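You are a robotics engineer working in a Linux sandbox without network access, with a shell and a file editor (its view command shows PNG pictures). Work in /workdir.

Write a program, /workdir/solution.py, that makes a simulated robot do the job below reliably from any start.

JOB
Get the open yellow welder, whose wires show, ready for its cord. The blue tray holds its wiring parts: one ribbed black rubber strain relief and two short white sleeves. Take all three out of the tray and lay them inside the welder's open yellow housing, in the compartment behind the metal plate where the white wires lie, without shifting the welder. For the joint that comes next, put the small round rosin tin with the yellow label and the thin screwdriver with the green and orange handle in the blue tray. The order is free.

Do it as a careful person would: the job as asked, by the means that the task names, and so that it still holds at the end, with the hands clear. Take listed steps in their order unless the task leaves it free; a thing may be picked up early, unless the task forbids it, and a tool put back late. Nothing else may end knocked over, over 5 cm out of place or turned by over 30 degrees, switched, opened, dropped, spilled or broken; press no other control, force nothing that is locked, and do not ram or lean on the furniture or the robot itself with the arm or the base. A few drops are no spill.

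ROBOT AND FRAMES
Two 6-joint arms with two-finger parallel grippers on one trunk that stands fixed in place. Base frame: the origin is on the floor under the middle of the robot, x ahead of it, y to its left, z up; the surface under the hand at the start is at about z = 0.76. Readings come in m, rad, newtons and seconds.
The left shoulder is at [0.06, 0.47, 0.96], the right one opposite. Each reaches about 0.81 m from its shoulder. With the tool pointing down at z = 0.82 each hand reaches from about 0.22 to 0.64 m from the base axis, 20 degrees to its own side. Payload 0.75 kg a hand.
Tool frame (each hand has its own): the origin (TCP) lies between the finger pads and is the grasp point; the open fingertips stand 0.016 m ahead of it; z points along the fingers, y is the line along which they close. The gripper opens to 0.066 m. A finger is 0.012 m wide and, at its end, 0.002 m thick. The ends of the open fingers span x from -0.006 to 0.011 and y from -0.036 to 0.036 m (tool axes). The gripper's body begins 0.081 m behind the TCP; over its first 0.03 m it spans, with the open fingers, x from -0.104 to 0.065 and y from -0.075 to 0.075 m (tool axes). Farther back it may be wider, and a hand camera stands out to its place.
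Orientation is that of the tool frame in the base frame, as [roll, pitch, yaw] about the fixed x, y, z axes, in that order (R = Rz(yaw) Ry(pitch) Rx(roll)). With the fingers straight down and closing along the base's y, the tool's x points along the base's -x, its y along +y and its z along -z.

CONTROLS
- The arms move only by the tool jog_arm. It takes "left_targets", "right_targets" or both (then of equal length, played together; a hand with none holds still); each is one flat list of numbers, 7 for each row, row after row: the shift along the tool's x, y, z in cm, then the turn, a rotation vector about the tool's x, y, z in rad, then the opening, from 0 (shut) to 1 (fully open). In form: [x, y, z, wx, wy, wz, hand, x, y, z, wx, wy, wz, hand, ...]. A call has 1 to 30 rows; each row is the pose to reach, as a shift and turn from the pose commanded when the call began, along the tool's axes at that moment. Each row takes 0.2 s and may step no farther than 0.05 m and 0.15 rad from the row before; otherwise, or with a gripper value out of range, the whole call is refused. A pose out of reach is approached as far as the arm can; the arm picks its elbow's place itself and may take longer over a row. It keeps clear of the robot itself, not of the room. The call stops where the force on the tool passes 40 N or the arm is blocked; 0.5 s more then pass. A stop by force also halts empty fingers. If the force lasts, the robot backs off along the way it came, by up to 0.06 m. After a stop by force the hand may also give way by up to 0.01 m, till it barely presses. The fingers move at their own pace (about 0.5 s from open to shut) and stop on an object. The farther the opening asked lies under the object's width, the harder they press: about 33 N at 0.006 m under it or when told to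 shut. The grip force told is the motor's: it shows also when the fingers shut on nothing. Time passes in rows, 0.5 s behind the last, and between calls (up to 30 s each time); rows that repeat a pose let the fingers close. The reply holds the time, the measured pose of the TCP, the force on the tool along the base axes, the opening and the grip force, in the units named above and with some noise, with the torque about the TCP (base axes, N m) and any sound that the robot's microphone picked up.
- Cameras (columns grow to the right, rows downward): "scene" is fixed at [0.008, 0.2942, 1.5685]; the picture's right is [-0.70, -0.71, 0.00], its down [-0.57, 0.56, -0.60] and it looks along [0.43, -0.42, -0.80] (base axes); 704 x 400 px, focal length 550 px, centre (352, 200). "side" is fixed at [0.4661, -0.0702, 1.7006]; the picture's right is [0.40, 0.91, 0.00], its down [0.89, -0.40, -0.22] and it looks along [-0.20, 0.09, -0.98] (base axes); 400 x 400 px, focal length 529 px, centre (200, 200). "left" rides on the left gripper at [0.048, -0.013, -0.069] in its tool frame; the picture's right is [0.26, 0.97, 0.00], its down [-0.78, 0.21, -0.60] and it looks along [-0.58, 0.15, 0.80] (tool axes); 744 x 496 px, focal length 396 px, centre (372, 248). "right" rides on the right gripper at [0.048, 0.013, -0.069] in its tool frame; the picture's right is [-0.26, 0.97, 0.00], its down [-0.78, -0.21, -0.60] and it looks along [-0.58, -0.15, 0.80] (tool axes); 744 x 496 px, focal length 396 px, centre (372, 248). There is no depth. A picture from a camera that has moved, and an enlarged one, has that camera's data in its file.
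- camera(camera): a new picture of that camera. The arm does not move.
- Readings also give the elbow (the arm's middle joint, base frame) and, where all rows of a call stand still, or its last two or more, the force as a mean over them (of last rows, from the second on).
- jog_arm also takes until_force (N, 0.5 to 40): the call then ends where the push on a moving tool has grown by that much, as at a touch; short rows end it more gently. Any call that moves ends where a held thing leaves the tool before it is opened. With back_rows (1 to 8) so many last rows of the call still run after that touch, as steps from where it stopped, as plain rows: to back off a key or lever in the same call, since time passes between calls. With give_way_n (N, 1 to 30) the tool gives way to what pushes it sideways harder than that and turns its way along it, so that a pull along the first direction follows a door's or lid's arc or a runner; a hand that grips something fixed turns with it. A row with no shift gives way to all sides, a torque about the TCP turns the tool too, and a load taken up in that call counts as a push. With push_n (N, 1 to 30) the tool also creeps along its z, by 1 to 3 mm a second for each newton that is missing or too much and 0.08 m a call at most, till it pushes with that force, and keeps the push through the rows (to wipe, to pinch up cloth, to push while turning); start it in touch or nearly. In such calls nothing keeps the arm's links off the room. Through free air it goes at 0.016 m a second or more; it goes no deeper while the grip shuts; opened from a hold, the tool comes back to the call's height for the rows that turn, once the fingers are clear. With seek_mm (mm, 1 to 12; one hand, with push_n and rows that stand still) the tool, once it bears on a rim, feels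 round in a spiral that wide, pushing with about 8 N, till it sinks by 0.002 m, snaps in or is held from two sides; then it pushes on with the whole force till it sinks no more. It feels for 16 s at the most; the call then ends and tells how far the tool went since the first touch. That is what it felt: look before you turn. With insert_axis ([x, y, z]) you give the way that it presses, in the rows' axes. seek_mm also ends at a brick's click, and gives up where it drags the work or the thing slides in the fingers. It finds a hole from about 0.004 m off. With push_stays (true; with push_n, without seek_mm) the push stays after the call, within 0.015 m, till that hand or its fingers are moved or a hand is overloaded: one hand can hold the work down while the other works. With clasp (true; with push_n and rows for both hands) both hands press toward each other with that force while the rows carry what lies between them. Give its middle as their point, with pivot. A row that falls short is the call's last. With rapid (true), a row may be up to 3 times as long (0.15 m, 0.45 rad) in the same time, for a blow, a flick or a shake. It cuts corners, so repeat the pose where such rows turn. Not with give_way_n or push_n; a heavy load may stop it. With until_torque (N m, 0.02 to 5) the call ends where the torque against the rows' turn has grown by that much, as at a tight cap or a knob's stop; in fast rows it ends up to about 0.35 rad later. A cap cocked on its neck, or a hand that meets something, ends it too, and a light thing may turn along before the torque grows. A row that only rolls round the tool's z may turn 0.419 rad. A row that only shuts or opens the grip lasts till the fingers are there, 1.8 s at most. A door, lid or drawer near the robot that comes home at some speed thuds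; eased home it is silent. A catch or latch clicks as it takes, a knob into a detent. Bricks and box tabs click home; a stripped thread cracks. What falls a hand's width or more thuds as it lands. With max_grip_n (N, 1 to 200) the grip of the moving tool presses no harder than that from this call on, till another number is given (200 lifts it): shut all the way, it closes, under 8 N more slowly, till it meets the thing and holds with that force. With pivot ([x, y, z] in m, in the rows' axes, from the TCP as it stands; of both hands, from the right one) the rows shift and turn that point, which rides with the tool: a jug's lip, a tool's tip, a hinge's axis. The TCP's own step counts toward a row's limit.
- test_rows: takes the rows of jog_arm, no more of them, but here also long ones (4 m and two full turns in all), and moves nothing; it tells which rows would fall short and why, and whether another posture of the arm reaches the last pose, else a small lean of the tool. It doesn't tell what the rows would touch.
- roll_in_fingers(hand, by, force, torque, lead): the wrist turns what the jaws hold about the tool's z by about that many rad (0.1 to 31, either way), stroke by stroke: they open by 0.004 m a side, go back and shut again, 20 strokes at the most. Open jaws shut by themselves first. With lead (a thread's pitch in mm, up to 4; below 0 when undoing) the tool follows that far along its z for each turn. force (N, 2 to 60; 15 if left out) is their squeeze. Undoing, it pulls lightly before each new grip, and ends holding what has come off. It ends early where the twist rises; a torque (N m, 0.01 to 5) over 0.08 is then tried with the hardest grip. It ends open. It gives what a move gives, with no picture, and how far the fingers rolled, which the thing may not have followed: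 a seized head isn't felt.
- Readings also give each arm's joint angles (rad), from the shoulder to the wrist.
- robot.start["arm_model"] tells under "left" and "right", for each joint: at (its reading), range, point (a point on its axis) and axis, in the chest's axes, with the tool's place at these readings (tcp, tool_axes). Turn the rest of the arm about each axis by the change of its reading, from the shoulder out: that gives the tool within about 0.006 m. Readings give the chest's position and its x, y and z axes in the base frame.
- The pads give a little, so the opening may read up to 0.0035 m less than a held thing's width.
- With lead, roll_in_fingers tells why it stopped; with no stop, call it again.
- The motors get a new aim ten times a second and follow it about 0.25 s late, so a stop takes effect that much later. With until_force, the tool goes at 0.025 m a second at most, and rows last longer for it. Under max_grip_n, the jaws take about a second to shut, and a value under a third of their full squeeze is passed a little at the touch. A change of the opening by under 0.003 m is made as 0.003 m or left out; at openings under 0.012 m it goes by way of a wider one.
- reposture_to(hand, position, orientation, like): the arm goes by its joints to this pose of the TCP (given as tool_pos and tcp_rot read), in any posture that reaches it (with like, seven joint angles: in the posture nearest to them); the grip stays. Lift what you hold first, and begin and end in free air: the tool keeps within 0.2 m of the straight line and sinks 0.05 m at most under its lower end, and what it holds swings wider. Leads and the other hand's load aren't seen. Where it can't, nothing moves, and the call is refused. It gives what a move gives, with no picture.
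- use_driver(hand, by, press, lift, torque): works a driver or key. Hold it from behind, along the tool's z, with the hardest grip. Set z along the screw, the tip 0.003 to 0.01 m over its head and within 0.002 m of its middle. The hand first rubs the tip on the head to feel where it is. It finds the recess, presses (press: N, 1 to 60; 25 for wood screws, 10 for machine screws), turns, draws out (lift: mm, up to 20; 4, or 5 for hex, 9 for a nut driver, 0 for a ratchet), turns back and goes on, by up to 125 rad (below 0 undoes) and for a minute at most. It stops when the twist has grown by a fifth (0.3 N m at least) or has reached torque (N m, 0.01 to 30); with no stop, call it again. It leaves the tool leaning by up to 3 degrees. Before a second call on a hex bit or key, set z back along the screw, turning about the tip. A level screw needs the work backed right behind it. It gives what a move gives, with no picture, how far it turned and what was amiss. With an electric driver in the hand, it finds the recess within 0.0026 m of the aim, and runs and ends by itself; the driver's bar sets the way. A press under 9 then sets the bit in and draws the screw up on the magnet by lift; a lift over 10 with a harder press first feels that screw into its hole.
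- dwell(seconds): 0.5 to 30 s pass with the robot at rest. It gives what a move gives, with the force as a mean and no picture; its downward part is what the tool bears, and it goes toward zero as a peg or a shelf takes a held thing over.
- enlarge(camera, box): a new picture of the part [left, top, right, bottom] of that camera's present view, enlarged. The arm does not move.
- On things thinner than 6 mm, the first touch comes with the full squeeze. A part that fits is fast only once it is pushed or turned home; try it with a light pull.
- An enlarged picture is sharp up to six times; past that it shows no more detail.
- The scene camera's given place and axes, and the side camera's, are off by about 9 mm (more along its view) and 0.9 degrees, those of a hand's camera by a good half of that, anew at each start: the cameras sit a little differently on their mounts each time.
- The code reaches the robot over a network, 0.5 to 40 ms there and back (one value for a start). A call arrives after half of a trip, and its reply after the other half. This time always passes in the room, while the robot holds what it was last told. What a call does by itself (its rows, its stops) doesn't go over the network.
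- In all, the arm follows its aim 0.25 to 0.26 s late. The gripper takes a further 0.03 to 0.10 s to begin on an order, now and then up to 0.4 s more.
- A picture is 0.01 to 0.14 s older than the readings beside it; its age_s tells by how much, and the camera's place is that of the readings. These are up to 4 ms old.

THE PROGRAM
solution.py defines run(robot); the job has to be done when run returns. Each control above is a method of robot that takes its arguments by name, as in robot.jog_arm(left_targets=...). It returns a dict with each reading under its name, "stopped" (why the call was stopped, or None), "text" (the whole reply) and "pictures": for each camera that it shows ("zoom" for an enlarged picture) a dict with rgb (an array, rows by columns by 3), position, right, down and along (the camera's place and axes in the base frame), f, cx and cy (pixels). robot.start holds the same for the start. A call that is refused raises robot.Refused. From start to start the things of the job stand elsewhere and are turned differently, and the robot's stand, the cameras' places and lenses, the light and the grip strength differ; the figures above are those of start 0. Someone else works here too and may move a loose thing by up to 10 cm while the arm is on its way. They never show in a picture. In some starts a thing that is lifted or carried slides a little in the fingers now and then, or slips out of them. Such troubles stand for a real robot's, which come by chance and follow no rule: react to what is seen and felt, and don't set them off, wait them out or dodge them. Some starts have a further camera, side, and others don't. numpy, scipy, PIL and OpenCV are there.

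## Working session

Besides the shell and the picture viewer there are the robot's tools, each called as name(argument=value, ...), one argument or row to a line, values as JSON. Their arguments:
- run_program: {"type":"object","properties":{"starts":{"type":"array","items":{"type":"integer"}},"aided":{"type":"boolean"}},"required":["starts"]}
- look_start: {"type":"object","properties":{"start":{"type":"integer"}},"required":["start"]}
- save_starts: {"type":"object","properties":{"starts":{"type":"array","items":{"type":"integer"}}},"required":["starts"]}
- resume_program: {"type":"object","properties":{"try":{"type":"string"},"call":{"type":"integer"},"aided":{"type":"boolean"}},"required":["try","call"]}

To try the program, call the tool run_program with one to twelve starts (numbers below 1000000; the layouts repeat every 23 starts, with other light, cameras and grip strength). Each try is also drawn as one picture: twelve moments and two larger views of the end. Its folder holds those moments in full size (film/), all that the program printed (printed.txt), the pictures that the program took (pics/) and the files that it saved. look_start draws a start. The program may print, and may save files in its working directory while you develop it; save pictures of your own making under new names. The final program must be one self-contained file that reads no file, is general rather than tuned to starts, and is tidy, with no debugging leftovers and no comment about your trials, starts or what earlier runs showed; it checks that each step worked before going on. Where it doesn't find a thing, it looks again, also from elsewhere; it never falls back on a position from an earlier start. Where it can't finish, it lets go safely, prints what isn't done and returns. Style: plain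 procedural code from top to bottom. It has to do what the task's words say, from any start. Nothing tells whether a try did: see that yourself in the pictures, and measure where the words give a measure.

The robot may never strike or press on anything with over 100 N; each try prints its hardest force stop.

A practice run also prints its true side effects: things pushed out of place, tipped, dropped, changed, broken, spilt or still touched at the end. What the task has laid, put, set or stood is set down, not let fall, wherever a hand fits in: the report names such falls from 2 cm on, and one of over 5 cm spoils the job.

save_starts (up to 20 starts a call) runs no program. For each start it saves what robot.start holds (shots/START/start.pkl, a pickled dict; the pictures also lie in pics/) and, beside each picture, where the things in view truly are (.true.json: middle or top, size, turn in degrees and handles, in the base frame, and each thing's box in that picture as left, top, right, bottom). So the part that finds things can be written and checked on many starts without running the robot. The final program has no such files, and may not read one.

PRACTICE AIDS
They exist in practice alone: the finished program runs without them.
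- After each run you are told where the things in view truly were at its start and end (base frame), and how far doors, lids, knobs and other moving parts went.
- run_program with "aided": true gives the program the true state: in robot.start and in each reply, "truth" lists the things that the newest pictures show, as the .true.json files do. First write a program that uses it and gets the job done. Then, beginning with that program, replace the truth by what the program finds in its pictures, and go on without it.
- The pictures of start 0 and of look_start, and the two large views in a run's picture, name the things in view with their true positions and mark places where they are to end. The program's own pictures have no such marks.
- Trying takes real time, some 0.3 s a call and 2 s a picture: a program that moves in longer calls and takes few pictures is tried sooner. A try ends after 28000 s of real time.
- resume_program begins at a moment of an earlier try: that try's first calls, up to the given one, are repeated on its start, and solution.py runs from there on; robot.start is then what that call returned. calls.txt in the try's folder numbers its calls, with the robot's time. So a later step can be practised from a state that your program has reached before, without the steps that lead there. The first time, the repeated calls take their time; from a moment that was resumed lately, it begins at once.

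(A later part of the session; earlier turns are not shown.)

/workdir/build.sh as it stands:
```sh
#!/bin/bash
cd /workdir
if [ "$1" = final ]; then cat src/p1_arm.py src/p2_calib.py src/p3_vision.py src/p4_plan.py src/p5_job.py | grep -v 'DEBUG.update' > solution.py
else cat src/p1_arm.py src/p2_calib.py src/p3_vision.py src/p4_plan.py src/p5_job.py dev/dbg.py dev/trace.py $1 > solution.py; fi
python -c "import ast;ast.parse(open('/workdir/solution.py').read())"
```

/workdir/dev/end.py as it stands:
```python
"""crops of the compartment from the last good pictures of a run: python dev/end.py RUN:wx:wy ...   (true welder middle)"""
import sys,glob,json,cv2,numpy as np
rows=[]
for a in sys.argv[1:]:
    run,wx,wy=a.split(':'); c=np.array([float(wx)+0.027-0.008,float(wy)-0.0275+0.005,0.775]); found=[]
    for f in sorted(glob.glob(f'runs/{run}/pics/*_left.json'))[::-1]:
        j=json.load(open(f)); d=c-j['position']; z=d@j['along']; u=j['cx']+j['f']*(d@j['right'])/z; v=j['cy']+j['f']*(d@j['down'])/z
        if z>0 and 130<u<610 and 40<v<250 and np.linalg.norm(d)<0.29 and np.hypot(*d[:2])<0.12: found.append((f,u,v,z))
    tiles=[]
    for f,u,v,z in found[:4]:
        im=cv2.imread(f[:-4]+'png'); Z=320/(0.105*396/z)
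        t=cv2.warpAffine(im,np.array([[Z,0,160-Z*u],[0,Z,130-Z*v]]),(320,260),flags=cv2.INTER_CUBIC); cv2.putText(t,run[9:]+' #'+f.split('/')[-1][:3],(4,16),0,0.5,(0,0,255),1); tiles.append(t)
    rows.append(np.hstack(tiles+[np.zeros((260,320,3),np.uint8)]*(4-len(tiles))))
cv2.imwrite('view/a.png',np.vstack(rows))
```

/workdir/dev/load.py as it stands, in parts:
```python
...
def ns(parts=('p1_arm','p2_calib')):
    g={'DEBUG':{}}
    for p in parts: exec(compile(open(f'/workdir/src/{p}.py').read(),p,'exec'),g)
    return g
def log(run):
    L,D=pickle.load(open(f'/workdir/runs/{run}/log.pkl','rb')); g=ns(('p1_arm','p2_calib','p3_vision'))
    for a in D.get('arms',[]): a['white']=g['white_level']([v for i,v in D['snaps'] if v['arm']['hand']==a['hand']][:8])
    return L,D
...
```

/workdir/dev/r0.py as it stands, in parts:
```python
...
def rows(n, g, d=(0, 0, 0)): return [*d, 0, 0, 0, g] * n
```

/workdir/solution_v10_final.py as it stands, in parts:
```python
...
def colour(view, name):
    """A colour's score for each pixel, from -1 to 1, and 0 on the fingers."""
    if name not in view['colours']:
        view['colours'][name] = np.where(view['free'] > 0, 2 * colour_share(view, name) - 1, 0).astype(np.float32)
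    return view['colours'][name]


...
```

run_program(
  starts=[162,163,164,165,166,167],
)

```text
start 162: the program ran to its end; ended at 509 s after 250 calls; force stops 0; side effects: none; picture: runs/050_start162/film.png
truly, at the start (base frame, m): spare strain relief middle [0.37, -0.02, 0.772], turned -90.0 degrees; open welder middle [0.539, 0.06, 0.786], turned -89.0 degrees; insulating sleeve middle [0.37, 0.01, 0.766], turned 0.0 degrees; insulating sleeve middle [0.37, 0.035, 0.766], turned 0.0 degrees; rosin tin middle [0.39, 0.14, 0.77], turned -90.0 degrees; parts tray middle [0.365, 0.009, 0.772], turned -90.0 degrees; small screwdriver middle [0.461, -0.286, 0.766], turned -23.0 degrees; rosin tin lid middle [0.39, 0.14, 0.779], turned -90.0 degrees; short screw middle [0.635, 0.11, 0.762], turned 20.0 degrees
truly, at the end (base frame, m): spare strain relief middle [0.553, 0.032, 0.777], turned -1.0 degrees; open welder middle [0.539, 0.06, 0.786], turned -89.0 degrees; insulating sleeve middle [0.56, 0.023, 0.772], turned 15.0 degrees; insulating sleeve middle [0.565, 0.044, 0.767], turned -35.0 degrees; rosin tin middle [0.359, 0.025, 0.774], turned -78.0 degrees; parts tray middle [0.365, 0.008, 0.772], turned -90.0 degrees; small screwdriver middle [0.396, 0.023, 0.78], turned 82.0 degrees; rosin tin lid middle [0.359, 0.025, 0.783], turned -78.0 degrees; heater plate middle [0.647, -0.209, 0.771], turned -92.0 degrees; short screw middle [0.66, 0.39, 0.762], turned 160.0 degrees
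truly, parts that move: pliers handle turns from 0 (shut) to 28 (open) degrees: 0 at the start, 0 to 0 on the way, 0 at the end
Done.

start 163: the program ran to its end; ended at 526 s after 251 calls; force stops 0; side effects: none; picture: runs/050_start163/film.png
truly, at the start (base frame, m): spare strain relief middle [0.32, 0.03, 0.772], turned -90.0 degrees; open welder middle [0.423, 0.113, 0.786], turned -90.0 degrees; insulating sleeve middle [0.32, 0.06, 0.766], turned 0.0 degrees; insulating sleeve middle [0.32, 0.085, 0.766], turned 0.0 degrees; rosin tin middle [0.34, 0.19, 0.77], turned -90.0 degrees; parts tray middle [0.315, 0.059, 0.772], turned -90.0 degrees; small screwdriver middle [0.448, -0.192, 0.766], turned 28.0 degrees; rosin tin lid middle [0.34, 0.19, 0.779], turned -90.0 degrees; heater plate middle [0.597, -0.159, 0.771], turned -92.0 degrees
truly, at the end (base frame, m): spare strain relief middle [0.438, 0.088, 0.777], turned -5.0 degrees; open welder middle [0.423, 0.113, 0.786], turned -90.0 degrees; insulating sleeve middle [0.443, 0.094, 0.77], turned 156.0 degrees; insulating sleeve middle [0.444, 0.099, 0.769], turned -25.0 degrees; rosin tin middle [0.308, 0.074, 0.774], turned -95.0 degrees; parts tray middle [0.315, 0.059, 0.772], turned -90.0 degrees; small screwdriver middle [0.347, 0.077, 0.781], turned 81.0 degrees; rosin tin lid middle [0.308, 0.074, 0.783], turned -95.0 degrees; short screw middle [0.61, 0.44, 0.762], turned 160.0 degrees; long-nose pliers middle [0.664, -0.367, 0.766], turned -35.0 degrees; heater plate middle [0.597, -0.159, 0.771], turned -92.0 degrees; housing cover middle [0.648, 0.194, 0.808], turned -86.0 degrees; closed welder middle [0.644, 0.268, 0.786], turned -86.0 degrees;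 pliers handle middle [0.66, -0.33, 0.766], turned to 0.0 degrees (shut 0.0, open 28.0); heater plate middle [0.666, -0.177, 0.771], turned -91.0 degrees
truly, parts that move: pliers handle turns from 0 (shut) to 28 (open) degrees: 0 at the start, 0 to 0 on the way, 0 at the end
Done.

start 164: the program ran to its end; ended at 514 s after 250 calls; force stops 0; side effects: none; picture: runs/050_start164/film.png
truly, at the start (base frame, m): spare strain relief middle [0.37, -0.02, 0.772], turned -90.0 degrees; open welder middle [0.472, 0.064, 0.786], turned -90.0 degrees; insulating sleeve middle [0.37, 0.01, 0.766], turned 0.0 degrees; insulating sleeve middle [0.37, 0.035, 0.766], turned 0.0 degrees; rosin tin middle [0.39, 0.14, 0.77], turned -90.0 degrees; parts tray middle [0.365, 0.009, 0.772], turned -90.0 degrees; small screwdriver middle [0.437, -0.217, 0.766], turned -153.0 degrees; rosin tin lid middle [0.39, 0.14, 0.779], turned -90.0 degrees; heater plate middle [0.647, -0.209, 0.771], turned -92.0 degrees
truly, at the end (base frame, m): spare strain relief middle [0.49, 0.038, 0.777], turned 12.0 degrees; open welder middle [0.472, 0.064, 0.786], turned -90.0 degrees; insulating sleeve middle [0.494, 0.03, 0.772], turned 19.0 degrees; insulating sleeve middle [0.494, 0.053, 0.769], turned -9.0 degrees; rosin tin middle [0.361, 0.032, 0.774], turned -79.0 degrees; parts tray middle [0.365, 0.015, 0.772], turned -90.0 degrees; small screwdriver middle [0.398, 0.033, 0.781], turned 79.0 degrees; rosin tin lid middle [0.361, 0.032, 0.783], turned -79.0 degrees; short screw middle [0.66, 0.39, 0.762], turned 160.0 degrees; heater plate middle [0.647, -0.209, 0.771], turned -92.0 degrees
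truly, parts that move: pliers handle turns from 0 (shut) to 28 (open) degrees: 0 at the start, 0 to 0 on the way, 0 at the end
Done.

start 165: the program ran to its end; ended at 530 s after 251 calls; force stops 0; side effects: none; picture: runs/050_start165/film.png
truly, at the start (base frame, m): spare strain relief middle [0.37, 0.03, 0.772], turned -90.0 degrees; open welder middle [0.473, 0.113, 0.786], turned -90.0 degrees; insulating sleeve middle [0.37, 0.06, 0.766], turned 0.0 degrees; insulating sleeve middle [0.37, 0.085, 0.766], turned 0.0 degrees; rosin tin middle [0.39, 0.19, 0.77], turned -90.0 degrees; parts tray middle [0.365, 0.059, 0.772], turned -90.0 degrees; small screwdriver middle [0.472, -0.184, 0.766], turned 120.0 degrees; rosin tin lid middle [0.39, 0.19, 0.779], turned -90.0 degrees
truly, at the end (base frame, m): spare strain relief middle [0.489, 0.095, 0.776], turned -10.0 degrees; open welder middle [0.473, 0.113, 0.786], turned -90.0 degrees; insulating sleeve middle [0.493, 0.079, 0.772], turned 3.0 degrees; insulating sleeve middle [0.497, 0.101, 0.767], turned -15.0 degrees; rosin tin middle [0.359, 0.084, 0.774], turned 68.0 degrees; parts tray middle [0.365, 0.068, 0.772], turned -90.0 degrees; small screwdriver middle [0.395, 0.08, 0.78], turned 81.0 degrees; rosin tin lid middle [0.359, 0.084, 0.783], turned 68.0 degrees; short screw middle [0.66, 0.44, 0.762], turned 160.0 degrees; heater plate middle [0.647, -0.159, 0.771], turned -92.0 degrees
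truly, parts that move: pliers handle turns from 0 (shut) to 28 (open) degrees: 0 at the start, 0 to 0 on the way, 0 at the end
Done.

start 166: the program ran to its end; ended at 520 s after 257 calls; force stops 0; side effects: none; picture: runs/050_start166/film.png
truly, at the start (base frame, m): spare strain relief middle [0.42, 0.03, 0.772], turned -90.0 degrees; open welder middle [0.523, 0.113, 0.786], turned -90.0 degrees; insulating sleeve middle [0.42, 0.06, 0.766], turned 0.0 degrees; insulating sleeve middle [0.42, 0.085, 0.766], turned 0.0 degrees; rosin tin middle [0.44, 0.19, 0.77], turned -90.0 degrees; parts tray middle [0.415, 0.059, 0.772], turned -90.0 degrees; small screwdriver middle [0.513, -0.18, 0.766], turned 131.0 degrees; rosin tin lid middle [0.44, 0.19, 0.779], turned -90.0 degrees
truly, at the end (base frame, m): spare strain relief middle [0.54, 0.09, 0.775], turned 26.0 degrees; open welder middle [0.522, 0.114, 0.786], turned -90.0 degrees; insulating sleeve middle [0.543, 0.08, 0.769], turned 52.0 degrees; insulating sleeve middle [0.538, 0.102, 0.77], turned 7.0 degrees; rosin tin middle [0.406, 0.076, 0.774], turned -76.0 degrees; parts tray middle [0.415, 0.061, 0.772], turned -90.0 degrees; small screwdriver middle [0.443, 0.076, 0.78], turned 88.0 degrees; rosin tin lid middle [0.406, 0.076, 0.783], turned -76.0 degrees
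truly, parts that move: pliers handle turns from 0 (shut) to 28 (open) degrees: 0 at the start, 0 to 0 on the way, 0 at the end
Done.

start 167: the program ran to its end; ended at 614 s after 307 calls; force stops 0; side effects: none; picture: runs/050_start167/film.png
truly, at the start (base frame, m): spare strain relief middle [0.32, 0.03, 0.772], turned -90.0 degrees; open welder middle [0.423, 0.113, 0.786], turned -90.0 degrees; insulating sleeve middle [0.32, 0.06, 0.766], turned 0.0 degrees; insulating sleeve middle [0.32, 0.085, 0.766], turned 0.0 degrees; rosin tin middle [0.34, 0.19, 0.77], turned -90.0 degrees; parts tray middle [0.315, 0.059, 0.772], turned -90.0 degrees; small screwdriver middle [0.438, -0.176, 0.766], turned 27.0 degrees; rosin tin lid middle [0.34, 0.19, 0.779], turned -90.0 degrees; heater plate middle [0.597, -0.159, 0.771], turned -92.0 degrees
truly, at the end (base frame, m): spare strain relief middle [0.439, 0.093, 0.776], turned -7.0 degrees; open welder middle [0.423, 0.113, 0.786], turned -90.0 degrees; rosin tin middle [0.307, 0.088, 0.774], turned -74.0 degrees; parts tray middle [0.311, 0.069, 0.772], turned -88.0 degrees; small screwdriver middle [0.347, 0.083, 0.78], turned 88.0 degrees; rosin tin lid middle [0.307, 0.088, 0.783], turned -74.0 degrees; short screw middle [0.61, 0.44, 0.762], turned 160.0 degrees; long-nose pliers middle [0.664, -0.367, 0.766], turned -35.0 degrees; heater plate middle [0.597, -0.159, 0.771], turned -92.0 degrees; housing cover middle [0.648, 0.194, 0.808], turned -86.0 degrees; pliers handle middle [0.66, -0.33, 0.766], turned to 0.0 degrees (shut 0.0, open 28.0); closed welder middle [0.644, 0.268, 0.786], turned -86.0 degrees; heater plate middle [0.666, -0.177, 0.771], turned -91.0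 degrees
truly, parts that move: pliers handle turns from 0 (shut) to 28 (open) degrees: 0 at the start, 0 to 0 on the way, 0 at the end; parts scale tare button slides from 0 (shut) to 2 (open) mm: -0 at the start, -0 to -0 on the way, -0 at the end
Done.
```

```bash
cd /workdir; grep -hE 'stop|reposture' runs/050_start167/calls.txt; python dev/end.py 050_start167:0.423:0.113 050_start166:0.522:0.114
```

```text
1 0.8 s reposture_to
3 4.1 s reposture_to
```

View /workdir/view/a.png

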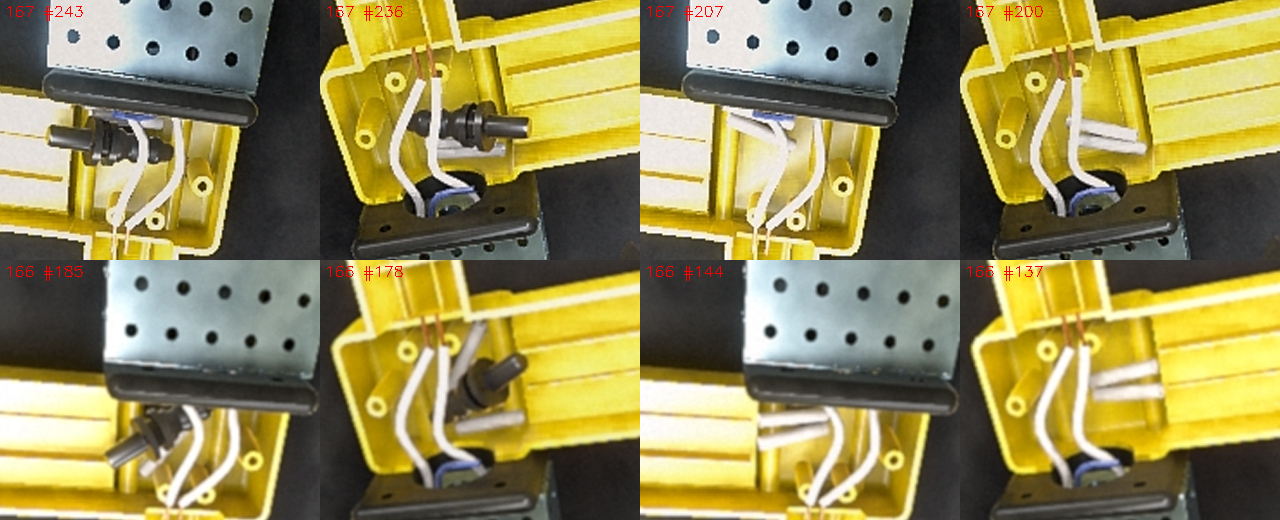

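View /workdir/runs/050_start167/film.png

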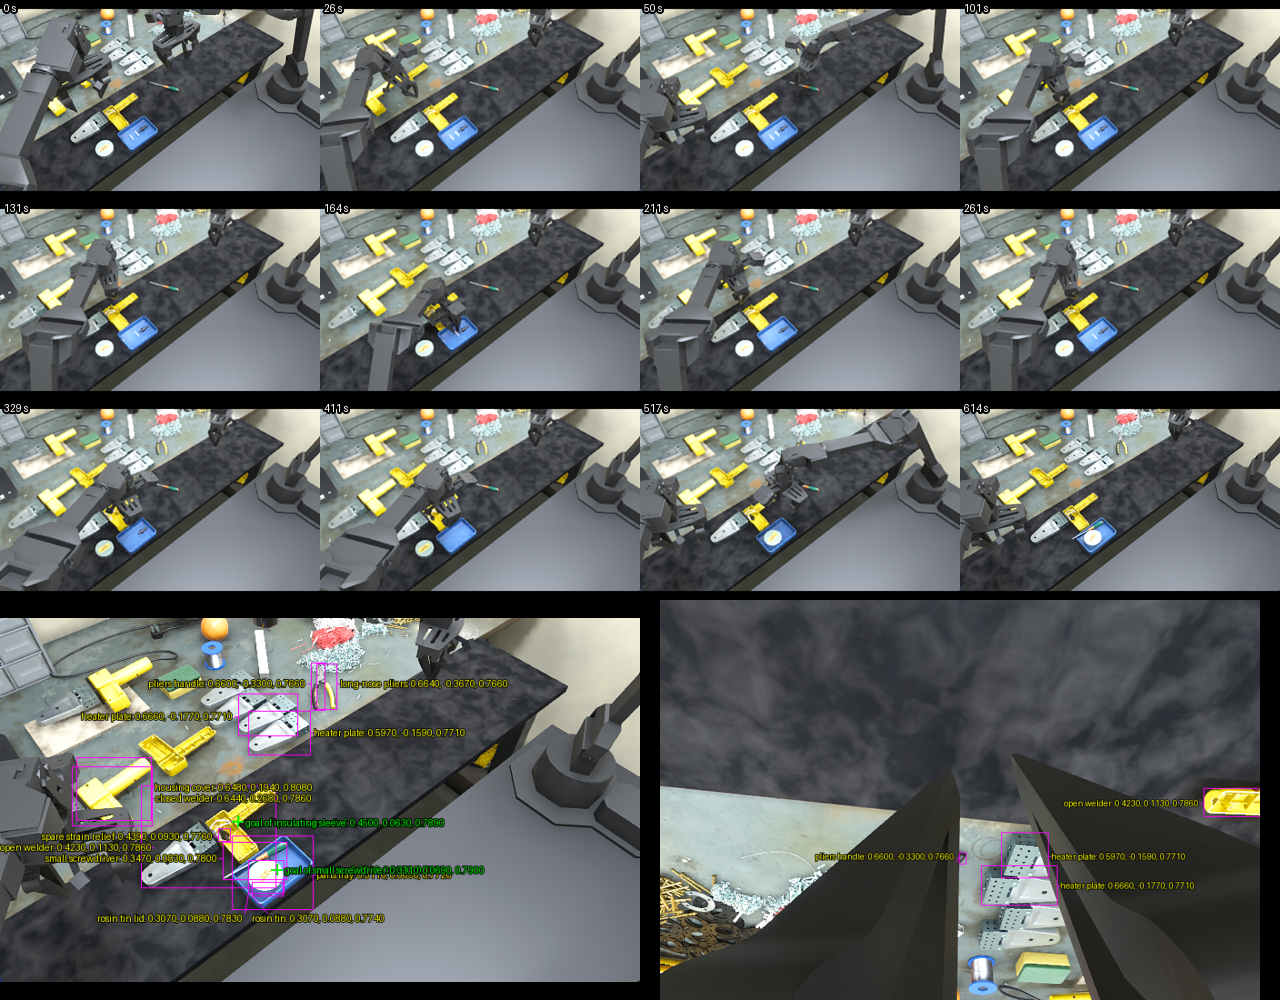

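run_program(
  starts=[168,169,170,171,172,173],
)

```text
start 168: the program ran to its end; ended at 527 s after 257 calls; force stops 0; side effects: none; picture: runs/051_start168/film.png
truly, at the start (base frame, m): spare strain relief middle [0.393, 0.106, 0.772], turned 90.0 degrees; open welder middle [0.523, 0.113, 0.786], turned -90.0 degrees; insulating sleeve middle [0.393, 0.076, 0.766], turned -180.0 degrees; insulating sleeve middle [0.393, 0.051, 0.766], turned -180.0 degrees; rosin tin middle [0.44, 0.19, 0.77], turned -90.0 degrees; parts tray middle [0.398, 0.077, 0.772], turned 90.0 degrees; small screwdriver middle [0.429, -0.329, 0.766], turned -157.0 degrees; rosin tin lid middle [0.44, 0.19, 0.779], turned -90.0 degrees
truly, at the end (base frame, m): spare strain relief middle [0.541, 0.087, 0.777], turned 13.0 degrees; open welder middle [0.523, 0.113, 0.786], turned -90.0 degrees; insulating sleeve middle [0.546, 0.086, 0.768], turned 40.0 degrees; insulating sleeve middle [0.539, 0.097, 0.77], turned -174.0 degrees; rosin tin middle [0.391, 0.1, 0.774], turned 150.0 degrees; parts tray middle [0.398, 0.083, 0.772], turned 90.0 degrees; small screwdriver middle [0.427, 0.099, 0.781], turned 85.0 degrees; rosin tin lid middle [0.391, 0.1, 0.783], turned 150.0 degrees
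truly, parts that move: pliers handle turns from 0 (shut) to 28 (open) degrees: 0 at the start, 0 to 0 on the way, 0 at the end
Done.

start 169: the program ran to its end; ended at 534 s after 261 calls; force stops 0; side effects: none; picture: runs/051_start169/film.png
truly, at the start (base frame, m): spare strain relief middle [0.32, 0.03, 0.772], turned -90.0 degrees; open welder middle [0.423, 0.113, 0.786], turned -90.0 degrees; insulating sleeve middle [0.32, 0.06, 0.766], turned 0.0 degrees; insulating sleeve middle [0.32, 0.085, 0.766], turned 0.0 degrees; rosin tin middle [0.34, 0.19, 0.77], turned -90.0 degrees; parts tray middle [0.315, 0.059, 0.772], turned -90.0 degrees; small screwdriver middle [0.379, -0.174, 0.766], turned -101.0 degrees; rosin tin lid middle [0.34, 0.19, 0.779], turned -90.0 degrees; short screw middle [0.585, 0.16, 0.762], turned 20.0 degrees; heater plate middle [0.597, -0.159, 0.771], turned -92.0 degrees; housing cover middle [0.648, 0.194, 0.808], turned -86.0 degrees
truly, at the end (base frame, m): spare strain relief middle [0.439, 0.099, 0.776], turned 0.0 degrees; open welder middle [0.423, 0.113, 0.786], turned -90.0 degrees; insulating sleeve middle [0.444, 0.083, 0.771], turned -171.0 degrees; insulating sleeve middle [0.44, 0.087, 0.771], turned 13.0 degrees; rosin tin middle [0.31, 0.077, 0.774], turned -114.0 degrees; parts tray middle [0.316, 0.061, 0.772], turned -89.0 degrees; small screwdriver middle [0.346, 0.074, 0.78], turned 79.0 degrees; rosin tin lid middle [0.31, 0.077, 0.783], turned -114.0 degrees; short screw middle [0.61, 0.44, 0.762], turned 160.0 degrees; heater plate middle [0.597, -0.159, 0.771], turned -92.0 degrees; housing cover middle [0.648, 0.194, 0.808], turned -86.0 degrees; closed welder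 middle [0.644, 0.268, 0.786], turned -86.0 degrees; pliers handle middle [0.66, -0.33, 0.766], turned to 0.0 degrees (shut 0.0, open 28.0)
truly, parts that move: pliers handle turns from 0 (shut) to 28 (open) degrees: 0 at the start, 0 to 0 on the way, 0 at the end
Done.

start 170: the program ran to its end; ended at 523 s after 254 calls; force stops 0; side effects: none; picture: runs/051_start170/film.png
truly, at the start (base frame, m): spare strain relief middle [0.32, 0.03, 0.772], turned -90.0 degrees; open welder middle [0.423, 0.113, 0.786], turned -90.0 degrees; insulating sleeve middle [0.32, 0.06, 0.766], turned 0.0 degrees; insulating sleeve middle [0.32, 0.085, 0.766], turned 0.0 degrees; rosin tin middle [0.34, 0.19, 0.77], turned -90.0 degrees; parts tray middle [0.315, 0.059, 0.772], turned -90.0 degrees; small screwdriver middle [0.451, -0.158, 0.766], turned 50.0 degrees; rosin tin lid middle [0.34, 0.19, 0.779], turned -90.0 degrees; heater plate middle [0.597, -0.159, 0.771], turned -92.0 degrees; heater plate middle [0.666, -0.177, 0.771], turned -91.0 degrees
truly, at the end (base frame, m): spare strain relief middle [0.439, 0.098, 0.776], turned -4.0 degrees; open welder middle [0.423, 0.113, 0.786], turned -90.0 degrees; insulating sleeve middle [0.44, 0.08, 0.772], turned 165.0 degrees; rosin tin middle [0.307, 0.086, 0.774], turned -112.0 degrees; parts tray middle [0.315, 0.068, 0.772], turned -90.0 degrees; small screwdriver middle [0.345, 0.083, 0.78], turned 79.0 degrees; rosin tin lid middle [0.307, 0.086, 0.783], turned -112.0 degrees; short screw middle [0.61, 0.44, 0.762], turned 160.0 degrees; heater plate middle [0.597, -0.159, 0.771], turned -92.0 degrees; long-nose pliers middle [0.664, -0.367, 0.766], turned -35.0 degrees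; short screw middle [0.585, 0.16, 0.762], turned 20.0 degrees; housing cover middle [0.648, 0.194, 0.808], turned -86.0 degrees; pliers handle middle [0.66, -0.33, 0.766], turned to 0.0 degrees (shut 0.0, open 28.0); closed welder middle [0.644, 0.268, 0.786], turned -86.0 degrees
truly, parts that move: pliers handle turns from 0 (shut) to 28 (open) degrees: 0 at the start, 0 to 0 on the way, 0 at the end
Done.

start 171: the program ran to its end; ended at 532 s after 259 calls; force stops 1, the hardest at 40 N; side effects: none; picture: runs/051_start171/film.png
truly, at the start (base frame, m): spare strain relief middle [0.37, 0.03, 0.772], turned -90.0 degrees; open welder middle [0.506, 0.101, 0.786], turned -90.0 degrees; insulating sleeve middle [0.37, 0.06, 0.766], turned 0.0 degrees; insulating sleeve middle [0.37, 0.085, 0.766], turned 0.0 degrees; rosin tin middle [0.39, 0.19, 0.77], turned -90.0 degrees; parts tray middle [0.365, 0.059, 0.772], turned -90.0 degrees; small screwdriver middle [0.389, -0.202, 0.766], turned -11.0 degrees; rosin tin lid middle [0.39, 0.19, 0.779], turned -90.0 degrees; heater plate middle [0.647, -0.159, 0.771], turned -92.0 degrees
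truly, at the end (base frame, m): spare strain relief middle [0.522, 0.088, 0.776], turned 8.0 degrees; open welder middle [0.506, 0.101, 0.786], turned -90.0 degrees; rosin tin middle [0.358, 0.084, 0.774], turned -70.0 degrees; parts tray middle [0.363, 0.068, 0.772], turned -89.0 degrees; small screwdriver middle [0.395, 0.082, 0.78], turned 85.0 degrees; rosin tin lid middle [0.358, 0.084, 0.783], turned -70.0 degrees; short screw middle [0.66, 0.44, 0.762], turned 160.0 degrees; heater plate middle [0.647, -0.159, 0.771], turned -92.0 degrees; long-nose pliers middle [0.714, -0.366, 0.766], turned -35.0 degrees; housing cover middle [0.698, 0.194, 0.808], turned -86.0 degrees
truly, parts that move: pliers handle turns from 0 (shut) to 28 (open) degrees: 0 at the start, 0 to 0 on the way, 0 at the end
Done.

start 172: the program ran to its end; ended at 516 s after 253 calls; force stops 0; side effects: none; picture: runs/051_start172/film.png
truly, at the start (base frame, m): spare strain relief middle [0.37, -0.02, 0.772], turned -90.0 degrees; open welder middle [0.473, 0.063, 0.786], turned -90.0 degrees; insulating sleeve middle [0.37, 0.01, 0.766], turned 0.0 degrees; insulating sleeve middle [0.37, 0.035, 0.766], turned 0.0 degrees; rosin tin middle [0.39, 0.14, 0.77], turned -90.0 degrees; parts tray middle [0.365, 0.009, 0.772], turned -90.0 degrees; small screwdriver middle [0.386, -0.188, 0.766], turned -74.0 degrees; rosin tin lid middle [0.39, 0.14, 0.779], turned -90.0 degrees; short screw middle [0.635, 0.11, 0.762], turned 20.0 degrees; housing cover middle [0.698, 0.144, 0.808], turned -86.0 degrees; heater plate middle [0.647, -0.209, 0.771], turned -92.0 degrees
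truly, at the end (base frame, m): spare strain relief middle [0.492, 0.04, 0.779], turned 3.0 degrees; open welder middle [0.473, 0.063, 0.786], turned -90.0 degrees; insulating sleeve middle [0.492, 0.035, 0.771], turned 16.0 degrees; insulating sleeve middle [0.488, 0.044, 0.771], turned 10.0 degrees; rosin tin middle [0.36, 0.024, 0.774], turned -76.0 degrees; parts tray middle [0.367, 0.009, 0.772], turned -90.0 degrees; small screwdriver middle [0.398, 0.02, 0.78], turned 81.0 degrees; rosin tin lid middle [0.36, 0.024, 0.783], turned -76.0 degrees; heater plate middle [0.647, -0.209, 0.771], turned -92.0 degrees; short screw middle [0.66, 0.39, 0.762], turned 160.0 degrees
truly, parts that move: pliers handle turns from 0 (shut) to 28 (open) degrees: 0 at the start, 0 to 0 on the way, 0 at the end
Done.

start 173: the program ran to its end; ended at 520 s after 255 calls; force stops 0; side effects: none; picture: runs/051_start173/film.png
truly, at the start (base frame, m): spare strain relief middle [0.42, 0.03, 0.772], turned -90.0 degrees; open welder middle [0.522, 0.114, 0.786], turned -90.0 degrees; insulating sleeve middle [0.42, 0.06, 0.766], turned 0.0 degrees; insulating sleeve middle [0.42, 0.085, 0.766], turned 0.0 degrees; rosin tin middle [0.44, 0.19, 0.77], turned -90.0 degrees; parts tray middle [0.415, 0.059, 0.772], turned -90.0 degrees; small screwdriver middle [0.4, -0.135, 0.766], turned -85.0 degrees; rosin tin lid middle [0.44, 0.19, 0.779], turned -90.0 degrees; heater plate middle [0.697, -0.159, 0.771], turned -92.0 degrees
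truly, at the end (base frame, m): spare strain relief middle [0.538, 0.098, 0.776], turned -1.0 degrees; open welder middle [0.522, 0.114, 0.786], turned -90.0 degrees; insulating sleeve middle [0.547, 0.099, 0.767], turned -157.0 degrees; insulating sleeve middle [0.541, 0.086, 0.771], turned -3.0 degrees; rosin tin middle [0.411, 0.08, 0.774], turned -75.0 degrees; parts tray middle [0.414, 0.063, 0.772], turned -89.0 degrees; small screwdriver middle [0.382, 0.057, 0.784], turned 135.0 degrees; rosin tin lid middle [0.411, 0.08, 0.783], turned -75.0 degrees
truly, parts that move: pliers handle turns from 0 (shut) to 28 (open) degrees: 0 at the start, 0 to 0 on the way, 0 at the end
Done.
```

```bash
cd /workdir; for s in 050_start16{2,3,4,5,6} 051_start1{68,69,70,71,72,73}; do echo $s $(grep -E 'stop|reposture' runs/$s/calls.txt | tr '\n' ';'); done; python dev/end.py 051_start170:0.423:0.113 051_start171:0.506:0.101; ls runs/051_start173/pics/*.png | tail -16 | xargs -n1 basename | tr '\n' ' '; python - <<'E'
import glob,cv2,numpy as np
fs=sorted(glob.glob('/workdir/runs/051_start173/pics/*.png'))[-9:]
t=[cv2.putText(cv2.resize(cv2.imread(f),(496,330)),f.split('/')[-1],(4,16),0,0.5,(0,0,255),1) for f in fs]
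cv2.imwrite('/workdir/view/b.png',np.vstack([np.hstack(t[i:i+3]) for i in (0,3,6)]))
E
```

```text
050_start162 1 0.8 s reposture_to;3 4.3 s reposture_to;
050_start163 1 0.8 s reposture_to;3 4.0 s reposture_to;
050_start164 1 0.8 s reposture_to;3 4.5 s reposture_to;
050_start165 1 0.8 s reposture_to;3 4.3 s reposture_to;
050_start166 1 0.8 s reposture_to;3 4.3 s reposture_to;
051_start168 1 0.8 s reposture_to;3 3.9 s reposture_to;
051_start169 1 0.8 s reposture_to;3 4.3 s reposture_to;
051_start170 1 0.8 s reposture_to;3 4.2 s reposture_to;
051_start171 1 0.8 s reposture_to;3 4.3 s reposture_to;193 360.7 s reposture_to;
051_start172 1 0.8 s reposture_to;3 4.3 s reposture_to;
051_start173 1 0.8 s reposture_to;3 4.5 s reposture_to;
199_left.png 225_left.png 228_left.png 230_left.png 232_left.png 235_right.png 238_right.png 240_right.png 242_right.png 249_right.png 281_left.png 283_left.png 285_left.png 288_left.png 290_left.png 292_left.png 
```

View /workdir/view/a.png

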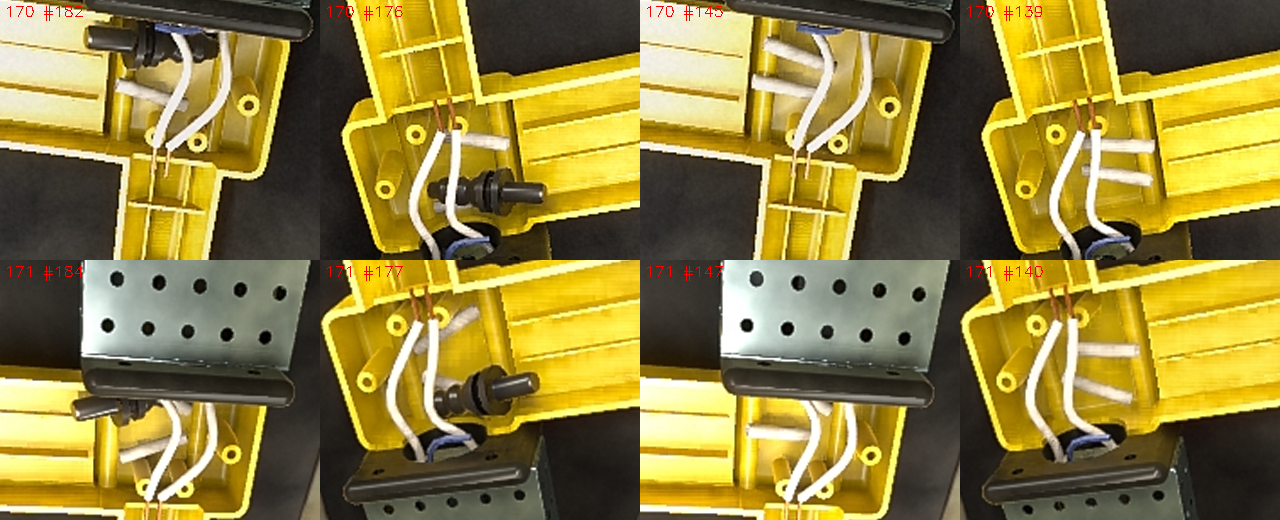

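View /workdir/view/b.png

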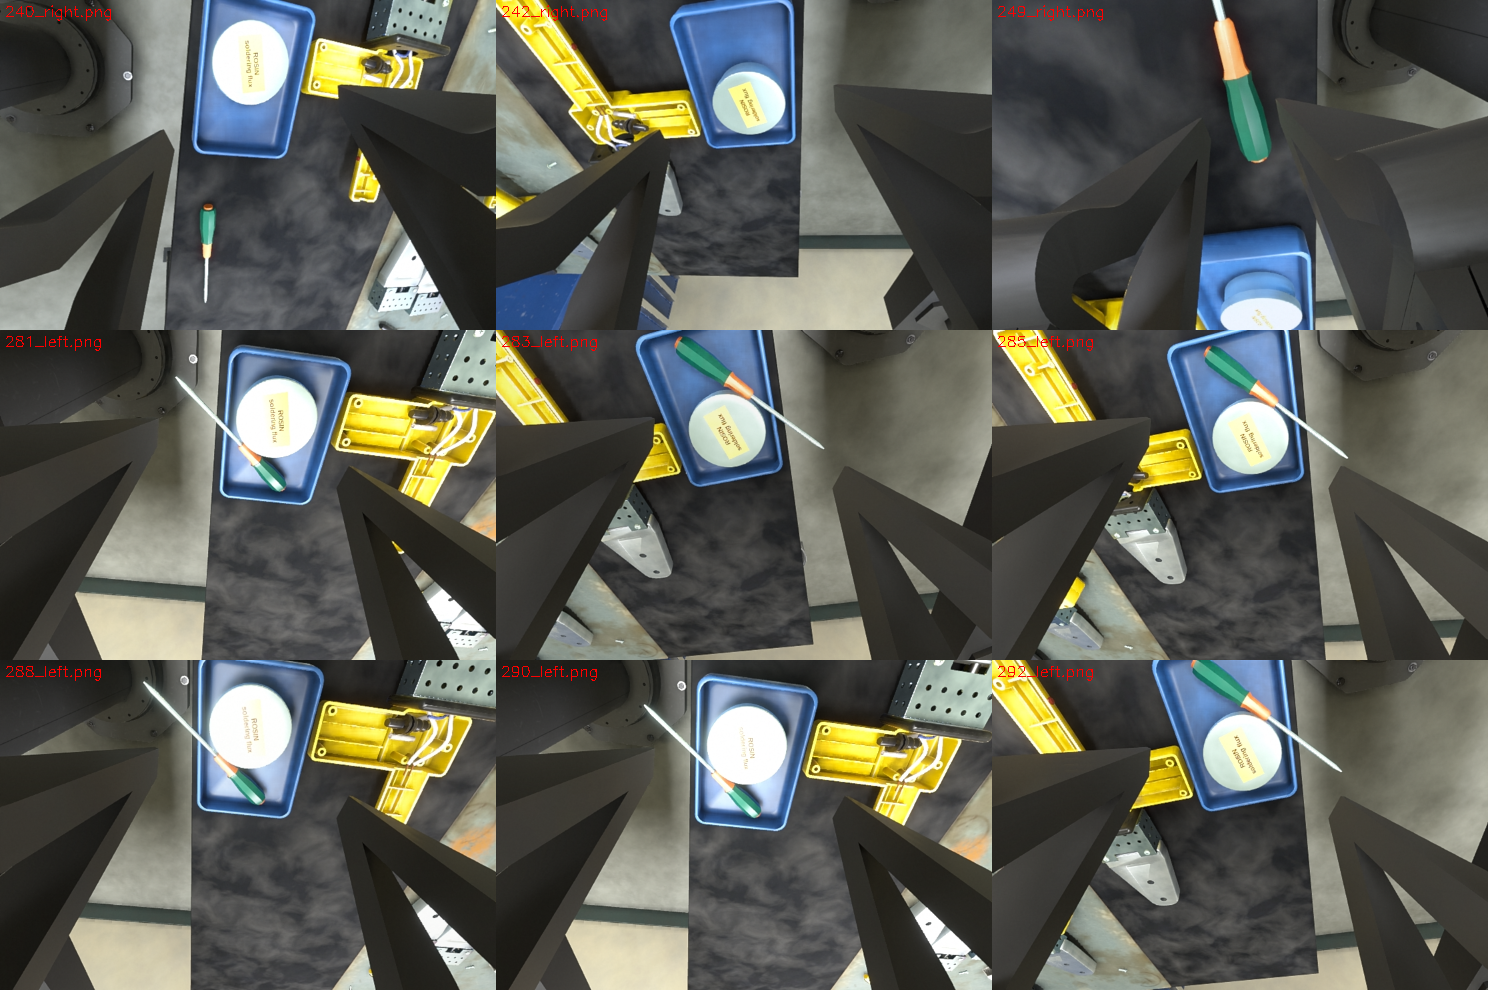

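```bash
cd /workdir && sed -n 212,243p runs/051_start173/calls.txt | tr '\n' ';'; echo; sed -n 186,197p runs/051_start171/calls.txt | tr '\n' ';'; ./build.sh; cat dev/story.py
```

```text
212 425.4 s jog_arm;213 426.4 s jog_arm;214 426.4 s camera;215 427.7 s jog_arm;216 428.8 s jog_arm;217 430.0 s jog_arm;218 431.1 s jog_arm;219 432.0 s jog_arm;220 432.9 s jog_arm;221 435.1 s jog_arm;222 436.2 s jog_arm;223 439.1 s jog_arm;224 452.4 s jog_arm;225 459.2 s jog_arm;226 460.3 s jog_arm;227 461.5 s jog_arm;228 462.8 s jog_arm;229 464.1 s jog_arm;230 465.2 s jog_arm;231 466.4 s jog_arm;232 467.5 s jog_arm;233 468.6 s jog_arm;234 469.8 s jog_arm;235 470.7 s jog_arm;236 471.6 s jog_arm;237 472.5 s jog_arm;238 473.9 s jog_arm;239 475.6 s jog_arm;240 477.1 s jog_arm;241 478.2 s jog_arm;242 483.6 s jog_arm;243 488.4 s jog_arm;
186 353.7 s jog_arm;187 355.0 s jog_arm;188 356.4 s jog_arm;189 357.3 s jog_arm;190 358.2 s jog_arm;191 359.2 s jog_arm;192 360.0 s jog_arm;193 360.7 s reposture_to;194 362.9 s jog_arm;195 364.4 s jog_arm;196 366.6 s jog_arm;197 366.6 s camera;"""compact story of a run: actions with true places (welder / tray frame)"""
exec(open('dev/t17.py').read())
import re
run=sys.argv[1]; lo=int(sys.argv[2]) if len(sys.argv)>2 else 0; hi=int(sys.argv[3]) if len(sys.argv)>3 else 9999
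L,D=log(run); c=0
def places(c,kinds):
    T=state(L,c); o=[]
    for k in kinds:
        for t in T.get(k,[]):
            f='tray' if in_tray({'tray':T['tray'][0]},t['p'],-0.01) or k not in PARTS else 'welder'
            o.append(f"{k[:3]}:{f[0]}{np.round(to_local(T[f][0],t['p'])*1e3).astype(int).tolist()}{np.degrees(wrap(t['yaw']-T[f][0]['yaw'],SHAPES[k]['period'] or 7)):.0f}".replace(' ',''))
    return ' '.join(o)
for l in open(f'runs/{run}/trace.txt'):
    l=l.strip(); m=re.match(r'\[(\d+)\]',l)
    if m: c=int(m.group(1))
    if not lo<=c<=hi: continue
    if 'parts_in_housing' in l: print(l[:150].replace('parts_in_','').replace(', ',','),'\n      TRUE',places(c,PARTS))
    elif re.search(r'parts_in_tray (s)|parts_on_table s|pick_up|push|set_down|DROP|CORNER|moved \[.*\]$|!!|plan_|False|Done|Not',l) and 'hover fit' not in l: print(l[:150].replace('parts_in_','').replace(', ',','))
    elif re.search('track True (tin|screwd)',l): print(l.replace(', ',','),places(c,['tin' if 'tin' in l else 'screwdriver']))
```

run_program(
  starts=[173,150],
  aided=true,
)

```text
start 173: the program ran to its end; ended at 523 s after 253 calls; force stops 0; side effects: none; picture: runs/052_start173/film.png
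truly, at the start (base frame, m): spare strain relief middle [0.42, 0.03, 0.772], turned -90.0 degrees; open welder middle [0.522, 0.114, 0.786], turned -90.0 degrees; insulating sleeve middle [0.42, 0.06, 0.766], turned 0.0 degrees; insulating sleeve middle [0.42, 0.085, 0.766], turned 0.0 degrees; rosin tin middle [0.44, 0.19, 0.77], turned -90.0 degrees; parts tray middle [0.415, 0.059, 0.772], turned -90.0 degrees; small screwdriver middle [0.4, -0.135, 0.766], turned -85.0 degrees; rosin tin lid middle [0.44, 0.19, 0.779], turned -90.0 degrees; heater plate middle [0.697, -0.159, 0.771], turned -92.0 degrees
truly, at the end (base frame, m): spare strain relief middle [0.538, 0.088, 0.776], turned 17.0 degrees; open welder middle [0.522, 0.114, 0.786], turned -90.0 degrees; insulating sleeve middle [0.547, 0.082, 0.769], turned -161.0 degrees; insulating sleeve middle [0.538, 0.104, 0.77], turned -2.0 degrees; rosin tin middle [0.409, 0.078, 0.774], turned 70.0 degrees; parts tray middle [0.415, 0.061, 0.772], turned -90.0 degrees; small screwdriver middle [0.444, 0.072, 0.78], turned 85.0 degrees; rosin tin lid middle [0.409, 0.078, 0.783], turned 70.0 degrees
truly, parts that move: pliers handle turns from 0 (shut) to 28 (open) degrees: 0 at the start, 0 to 0 on the way, 0 at the end
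   ## call 92 parts tray moved [1.0, -2.0, 0.0]
   ## call 96 parts tray moved [-1.0, 4.0, 0.0]
Done.

start 150: the program ran to its end; ended at 633 s after 326 calls; force stops 0; side effects: none; picture: runs/052_start150/film.png
truly, at the start (base frame, m): spare strain relief middle [0.42, 0.03, 0.772], turned -90.0 degrees; open welder middle [0.523, 0.113, 0.786], turned -90.0 degrees; insulating sleeve middle [0.42, 0.06, 0.766], turned 0.0 degrees; insulating sleeve middle [0.42, 0.085, 0.766], turned 0.0 degrees; rosin tin middle [0.44, 0.19, 0.77], turned -90.0 degrees; parts tray middle [0.415, 0.059, 0.772], turned -90.0 degrees; small screwdriver middle [0.4, -0.136, 0.766], turned -85.0 degrees; rosin tin lid middle [0.44, 0.19, 0.779], turned -90.0 degrees; heater plate middle [0.697, -0.159, 0.771], turned -92.0 degrees
truly, at the end (base frame, m): spare strain relief middle [0.549, 0.094, 0.778], turned 24.0 degrees; open welder middle [0.53, 0.112, 0.786], turned -87.0 degrees; insulating sleeve middle [0.549, 0.087, 0.771], turned 178.0 degrees; insulating sleeve middle [0.548, 0.099, 0.77], turned 24.0 degrees; rosin tin middle [0.404, 0.078, 0.774], turned -76.0 degrees; parts tray middle [0.413, 0.06, 0.772], turned -89.0 degrees; small screwdriver middle [0.443, 0.079, 0.781], turned 85.0 degrees; rosin tin lid middle [0.404, 0.078, 0.783], turned -76.0 degrees
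truly, parts that move: pliers handle turns from 0 (shut) to 28 (open) degrees: 0 at the start, 0 to 0 on the way, 0 at the end
[53] pick_up sleeve across 2 FAILED
   ## call 91 open welder moved [6.0, -1.0, 3.0]
[108] pick_up sleeve ends 13 FAILED
   ## call 127 parts tray moved [1.0, -2.0, 0.0]
   ## call 130 parts tray moved [-4.0, 1.0, 1.0]
   ## call 164 parts tray moved [1.0, -2.0, 0.0]
   ## call 166 parts tray moved [0.0, 4.0, 0.0]
Done.
```

```bash
cd /workdir && sed -n '1,200p' runs/052_start150/trace.txt | awk '/\[131\]|\[13[2-9]\]/{exit} {print}' | cut -c1-170 | sed 's/, /,/g'; echo; grep -E 'screwd|plan_tray|set_down' runs/052_start173/trace.txt | tail -8 | cut -c1-170
```

```text
[38] calibrate True 16 min good 44
[38] track True tray m0.94 e[4.5,-0.7,0.0] 1
[38] track True welder m0.69 e[4.0,1.5,0.0] 1
[38] track True tin m0.81 e[5.5,0.3,0.0] -0
[38] track True screwd m0.75 e[4.5,1.0,1.0] -0
[46] track True tray m0.92 e[4.0,-0.7,0.0] -0
[46] track True welder m0.63 e[4.0,1.3,0.0] 1
[46] parts_in_tray sleeve m0.87 e[4.5,0.1,0.3] 1 | sleeve m0.85 e[4.5,-0.1,0.3] 0 | strain m0.70 e[5.0,-1.0,-0.7] 180
[46] parts_in_housing none
[52] hover True [-0.8,0.1,5.5] R[0.0,0.5,-0.0] dR[0.0,0.9,-0.2] gap 0.0168
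[53]   hover fit sleeve m-0.00 e[56.3,16.9,0.3] 0 moved [51.8,-7.0,0.0] seen 0.0
[53] pick_up sleeve across 2 FAILED
[62] track True tray m0.90 e[4.0,-0.7,0.0] 0
[62] track True welder m0.62 e[4.0,0.8,0.0] 1
[62] parts_in_tray sleeve m0.86 e[4.7,-0.4,0.3] 1 | sleeve m0.79 e[4.2,-0.2,0.3] 0 | strain m0.70 e[4.5,-1.5,0.3] 180
[62] parts_in_housing none
[69] hover True [0.4,-1.0,2.3] R[-2.87,0.0,-0.0] dR[1.4,-0.2,0.4] gap 0.0165
[70]   hover fit sleeve m0.88 e[3.6,-0.4,0.3] 1 moved [-1.1,0.0,0.0] seen 0.8
[77] lower [-0.5,0.3,1.2] gap 0.0165
[80] pick_up sleeve across 8 centre [-7.4,-0.0,-1.5] gap 0.0032 grip 32.7
[80] plan_compartment cost 14.1 at [-9.0,2.0,23.7]
[80] crossing_height sleeve 52.0 +0.0
[86] hover True [-0.4,-0.7,-0.5] R[0.01,0.3,-0.0] dR[-0.1,0.5,0.2] gap 0.0032
[89] lower [-0.1,-0.7,0.3] gap 0.0032
   ## call 91 open welder moved [6.0,-1.0,3.0]
[95] set_down [-8.1,1.5,12.0]
[103] track True tray m0.95 e[4.0,-0.5,0.0] -0
[103] track True welder m0.63 e[4.6,-0.2,0.0] 0
[103] parts_in_tray sleeve m0.81 e[5.0,-0.1,0.3] 0 | strain m0.69 e[4.5,-0.7,0.3] 179
[103] parts_in_housing sleeve m0.64 e[5.6,0.1,-0.6] -1 IN
[107] hover True [-0.3,-0.2,5.7] R[-1.55,-0.17,-0.0] dR[0.2,0.7,-0.2] gap 0.0371
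[108]   hover fit sleeve m0.34 e[5.0,-2.9,0.3] -1 moved [0.0,-2.8,0.0] seen 1.0
[108] pick_up sleeve ends 13 FAILED
[117] track True tray m0.92 e[4.0,-0.2,0.0] -0
[117] track True welder m0.62 e[4.8,0.0,0.0] 0
[117] parts_in_tray sleeve m0.79 e[5.0,0.1,0.3] 0 | strain m0.69 e[4.3,-1.5,0.3] 180
[117] parts_in_housing sleeve m0.69 e[7.2,0.2,-0.5] 1 IN
[123] hover True [-0.4,0.9,-2.7] R[-1.55,-0.17,-0.0] dR[0.5,0.3,-0.3] gap 0.0371
   ## call 127 parts tray moved [1.0,-2.0,0.0]
[129] lower [1.4,-1.4,0.9] gap 0.0371
   ## call 130 parts tray moved [-4.0,1.0,1.0]

[208] plan_tray cost 19.3 at [11.0, -30.0, 30.6]
[208] plan_tray cost 17.3 at [11.0, -28.0, 30.6]
[213]   hover fit screwd m0.84 e[3.7, 1.8, 1.0] 0 moved [0.0, 2.0, 0.0] seen 0.83
[222] pick_up screwdriver across 17 centre [33.7, -0.0, -2.3] gap 0.0125 grip 21.3
[222] plan_tray cost 17.3 at [11.0, -30.0, 28.5]
[222] crossing_height screwdriver 80.0 +0.0
[238] set_down [11.1, -30.8, 10.8]
[244] track True screwd m0.60 e[4.1, -0.7, -2.0] -1
```

```bash
cd /workdir && cat > dev/h1.py <<'E'
import sys; sys.path.insert(0,'dev')
from load import *
globals().update(ns(('p1_arm','p2_calib','p3_vision','p4_plan','p5_job')))
L,D=log('052_start150'); rows=[]
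for c in (53,108):
    v=dict([v for i,v in D['snaps'] if i==c][0],colours={})
    w=((colour(v,'white')+1)*127).astype(np.uint8)
    rows.append(np.hstack([v['rgb'][:340,100:644,::-1],np.dstack([w]*3)[:340,100:644]]))
cv2.imwrite('view/a.png',np.vstack(rows))
E
python dev/h1.py; grep -h 'hover fit' runs/0{38,45,48,52}*/trace.txt | awk '{print $4,$5}' | sort | awk '{a[$1]=a[$1]" "substr($2,2)} END{for(k in a) print k,a[k]}'; grep -h 'plan_compartment' runs/0{3[2-8],52}*/trace.txt | awk '{print $4}' | sort -n | tr '\n' ' '
```

```text
strain  0.56 0.62 0.63 0.65 0.65 0.66
tin  0.68 0.69 0.70 0.71
screwd  0.54 0.77 0.83 0.84 0.86
sleeve  -0.00 0.34 0.76 0.76 0.76 0.76 0.76 0.76 0.77 0.77 0.77 0.78 0.78 0.78 0.78 0.79 0.79 0.79 0.80 0.80 0.80 0.81 0.81 0.81 0.81 0.81 0.81 0.81 0.81 0.82 0.82 0.82 0.82 0.82 0.82 0.82 0.83 0.83 0.83 0.83 0.84 0.84 0.84 0.84 0.84 0.85 0.86 0.86 0.87 0.87 0.87 0.87 0.87 0.88 0.88 0.89 0.89 0.89 0.90 0.91 0.95
2.7 2.8 2.8 2.8 2.9 3.0 3.0 3.0 3.1 3.3 3.3 3.4 3.7 3.8 4.0 4.3 4.3 4.4 4.8 4.8 4.9 5.0 5.0 5.1 5.1 5.2 5.2 5.3 5.3 5.5 5.5 5.5 5.7 5.7 5.8 5.8 5.9 5.9 6.0 6.0 6.0 6.1 6.1 6.1 6.2 6.2 6.2 6.2 6.2 6.2 6.3 6.3 6.3 6.3 6.3 6.3 6.3 6.3 6.4 6.4 6.4 6.4 6.4 6.4 6.5 6.5 6.5 6.5 6.5 6.5 6.5 6.6 6.6 6.6 6.6 6.6 6.6 7.1 7.2 7.3 7.4 7.6 7.6 7.7 7.7 8.0 8.7 9.1 9.5 12.7 13.5 14.1 15.0 15.4 15.7 16.6 17.3 22.5 50.8 
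```

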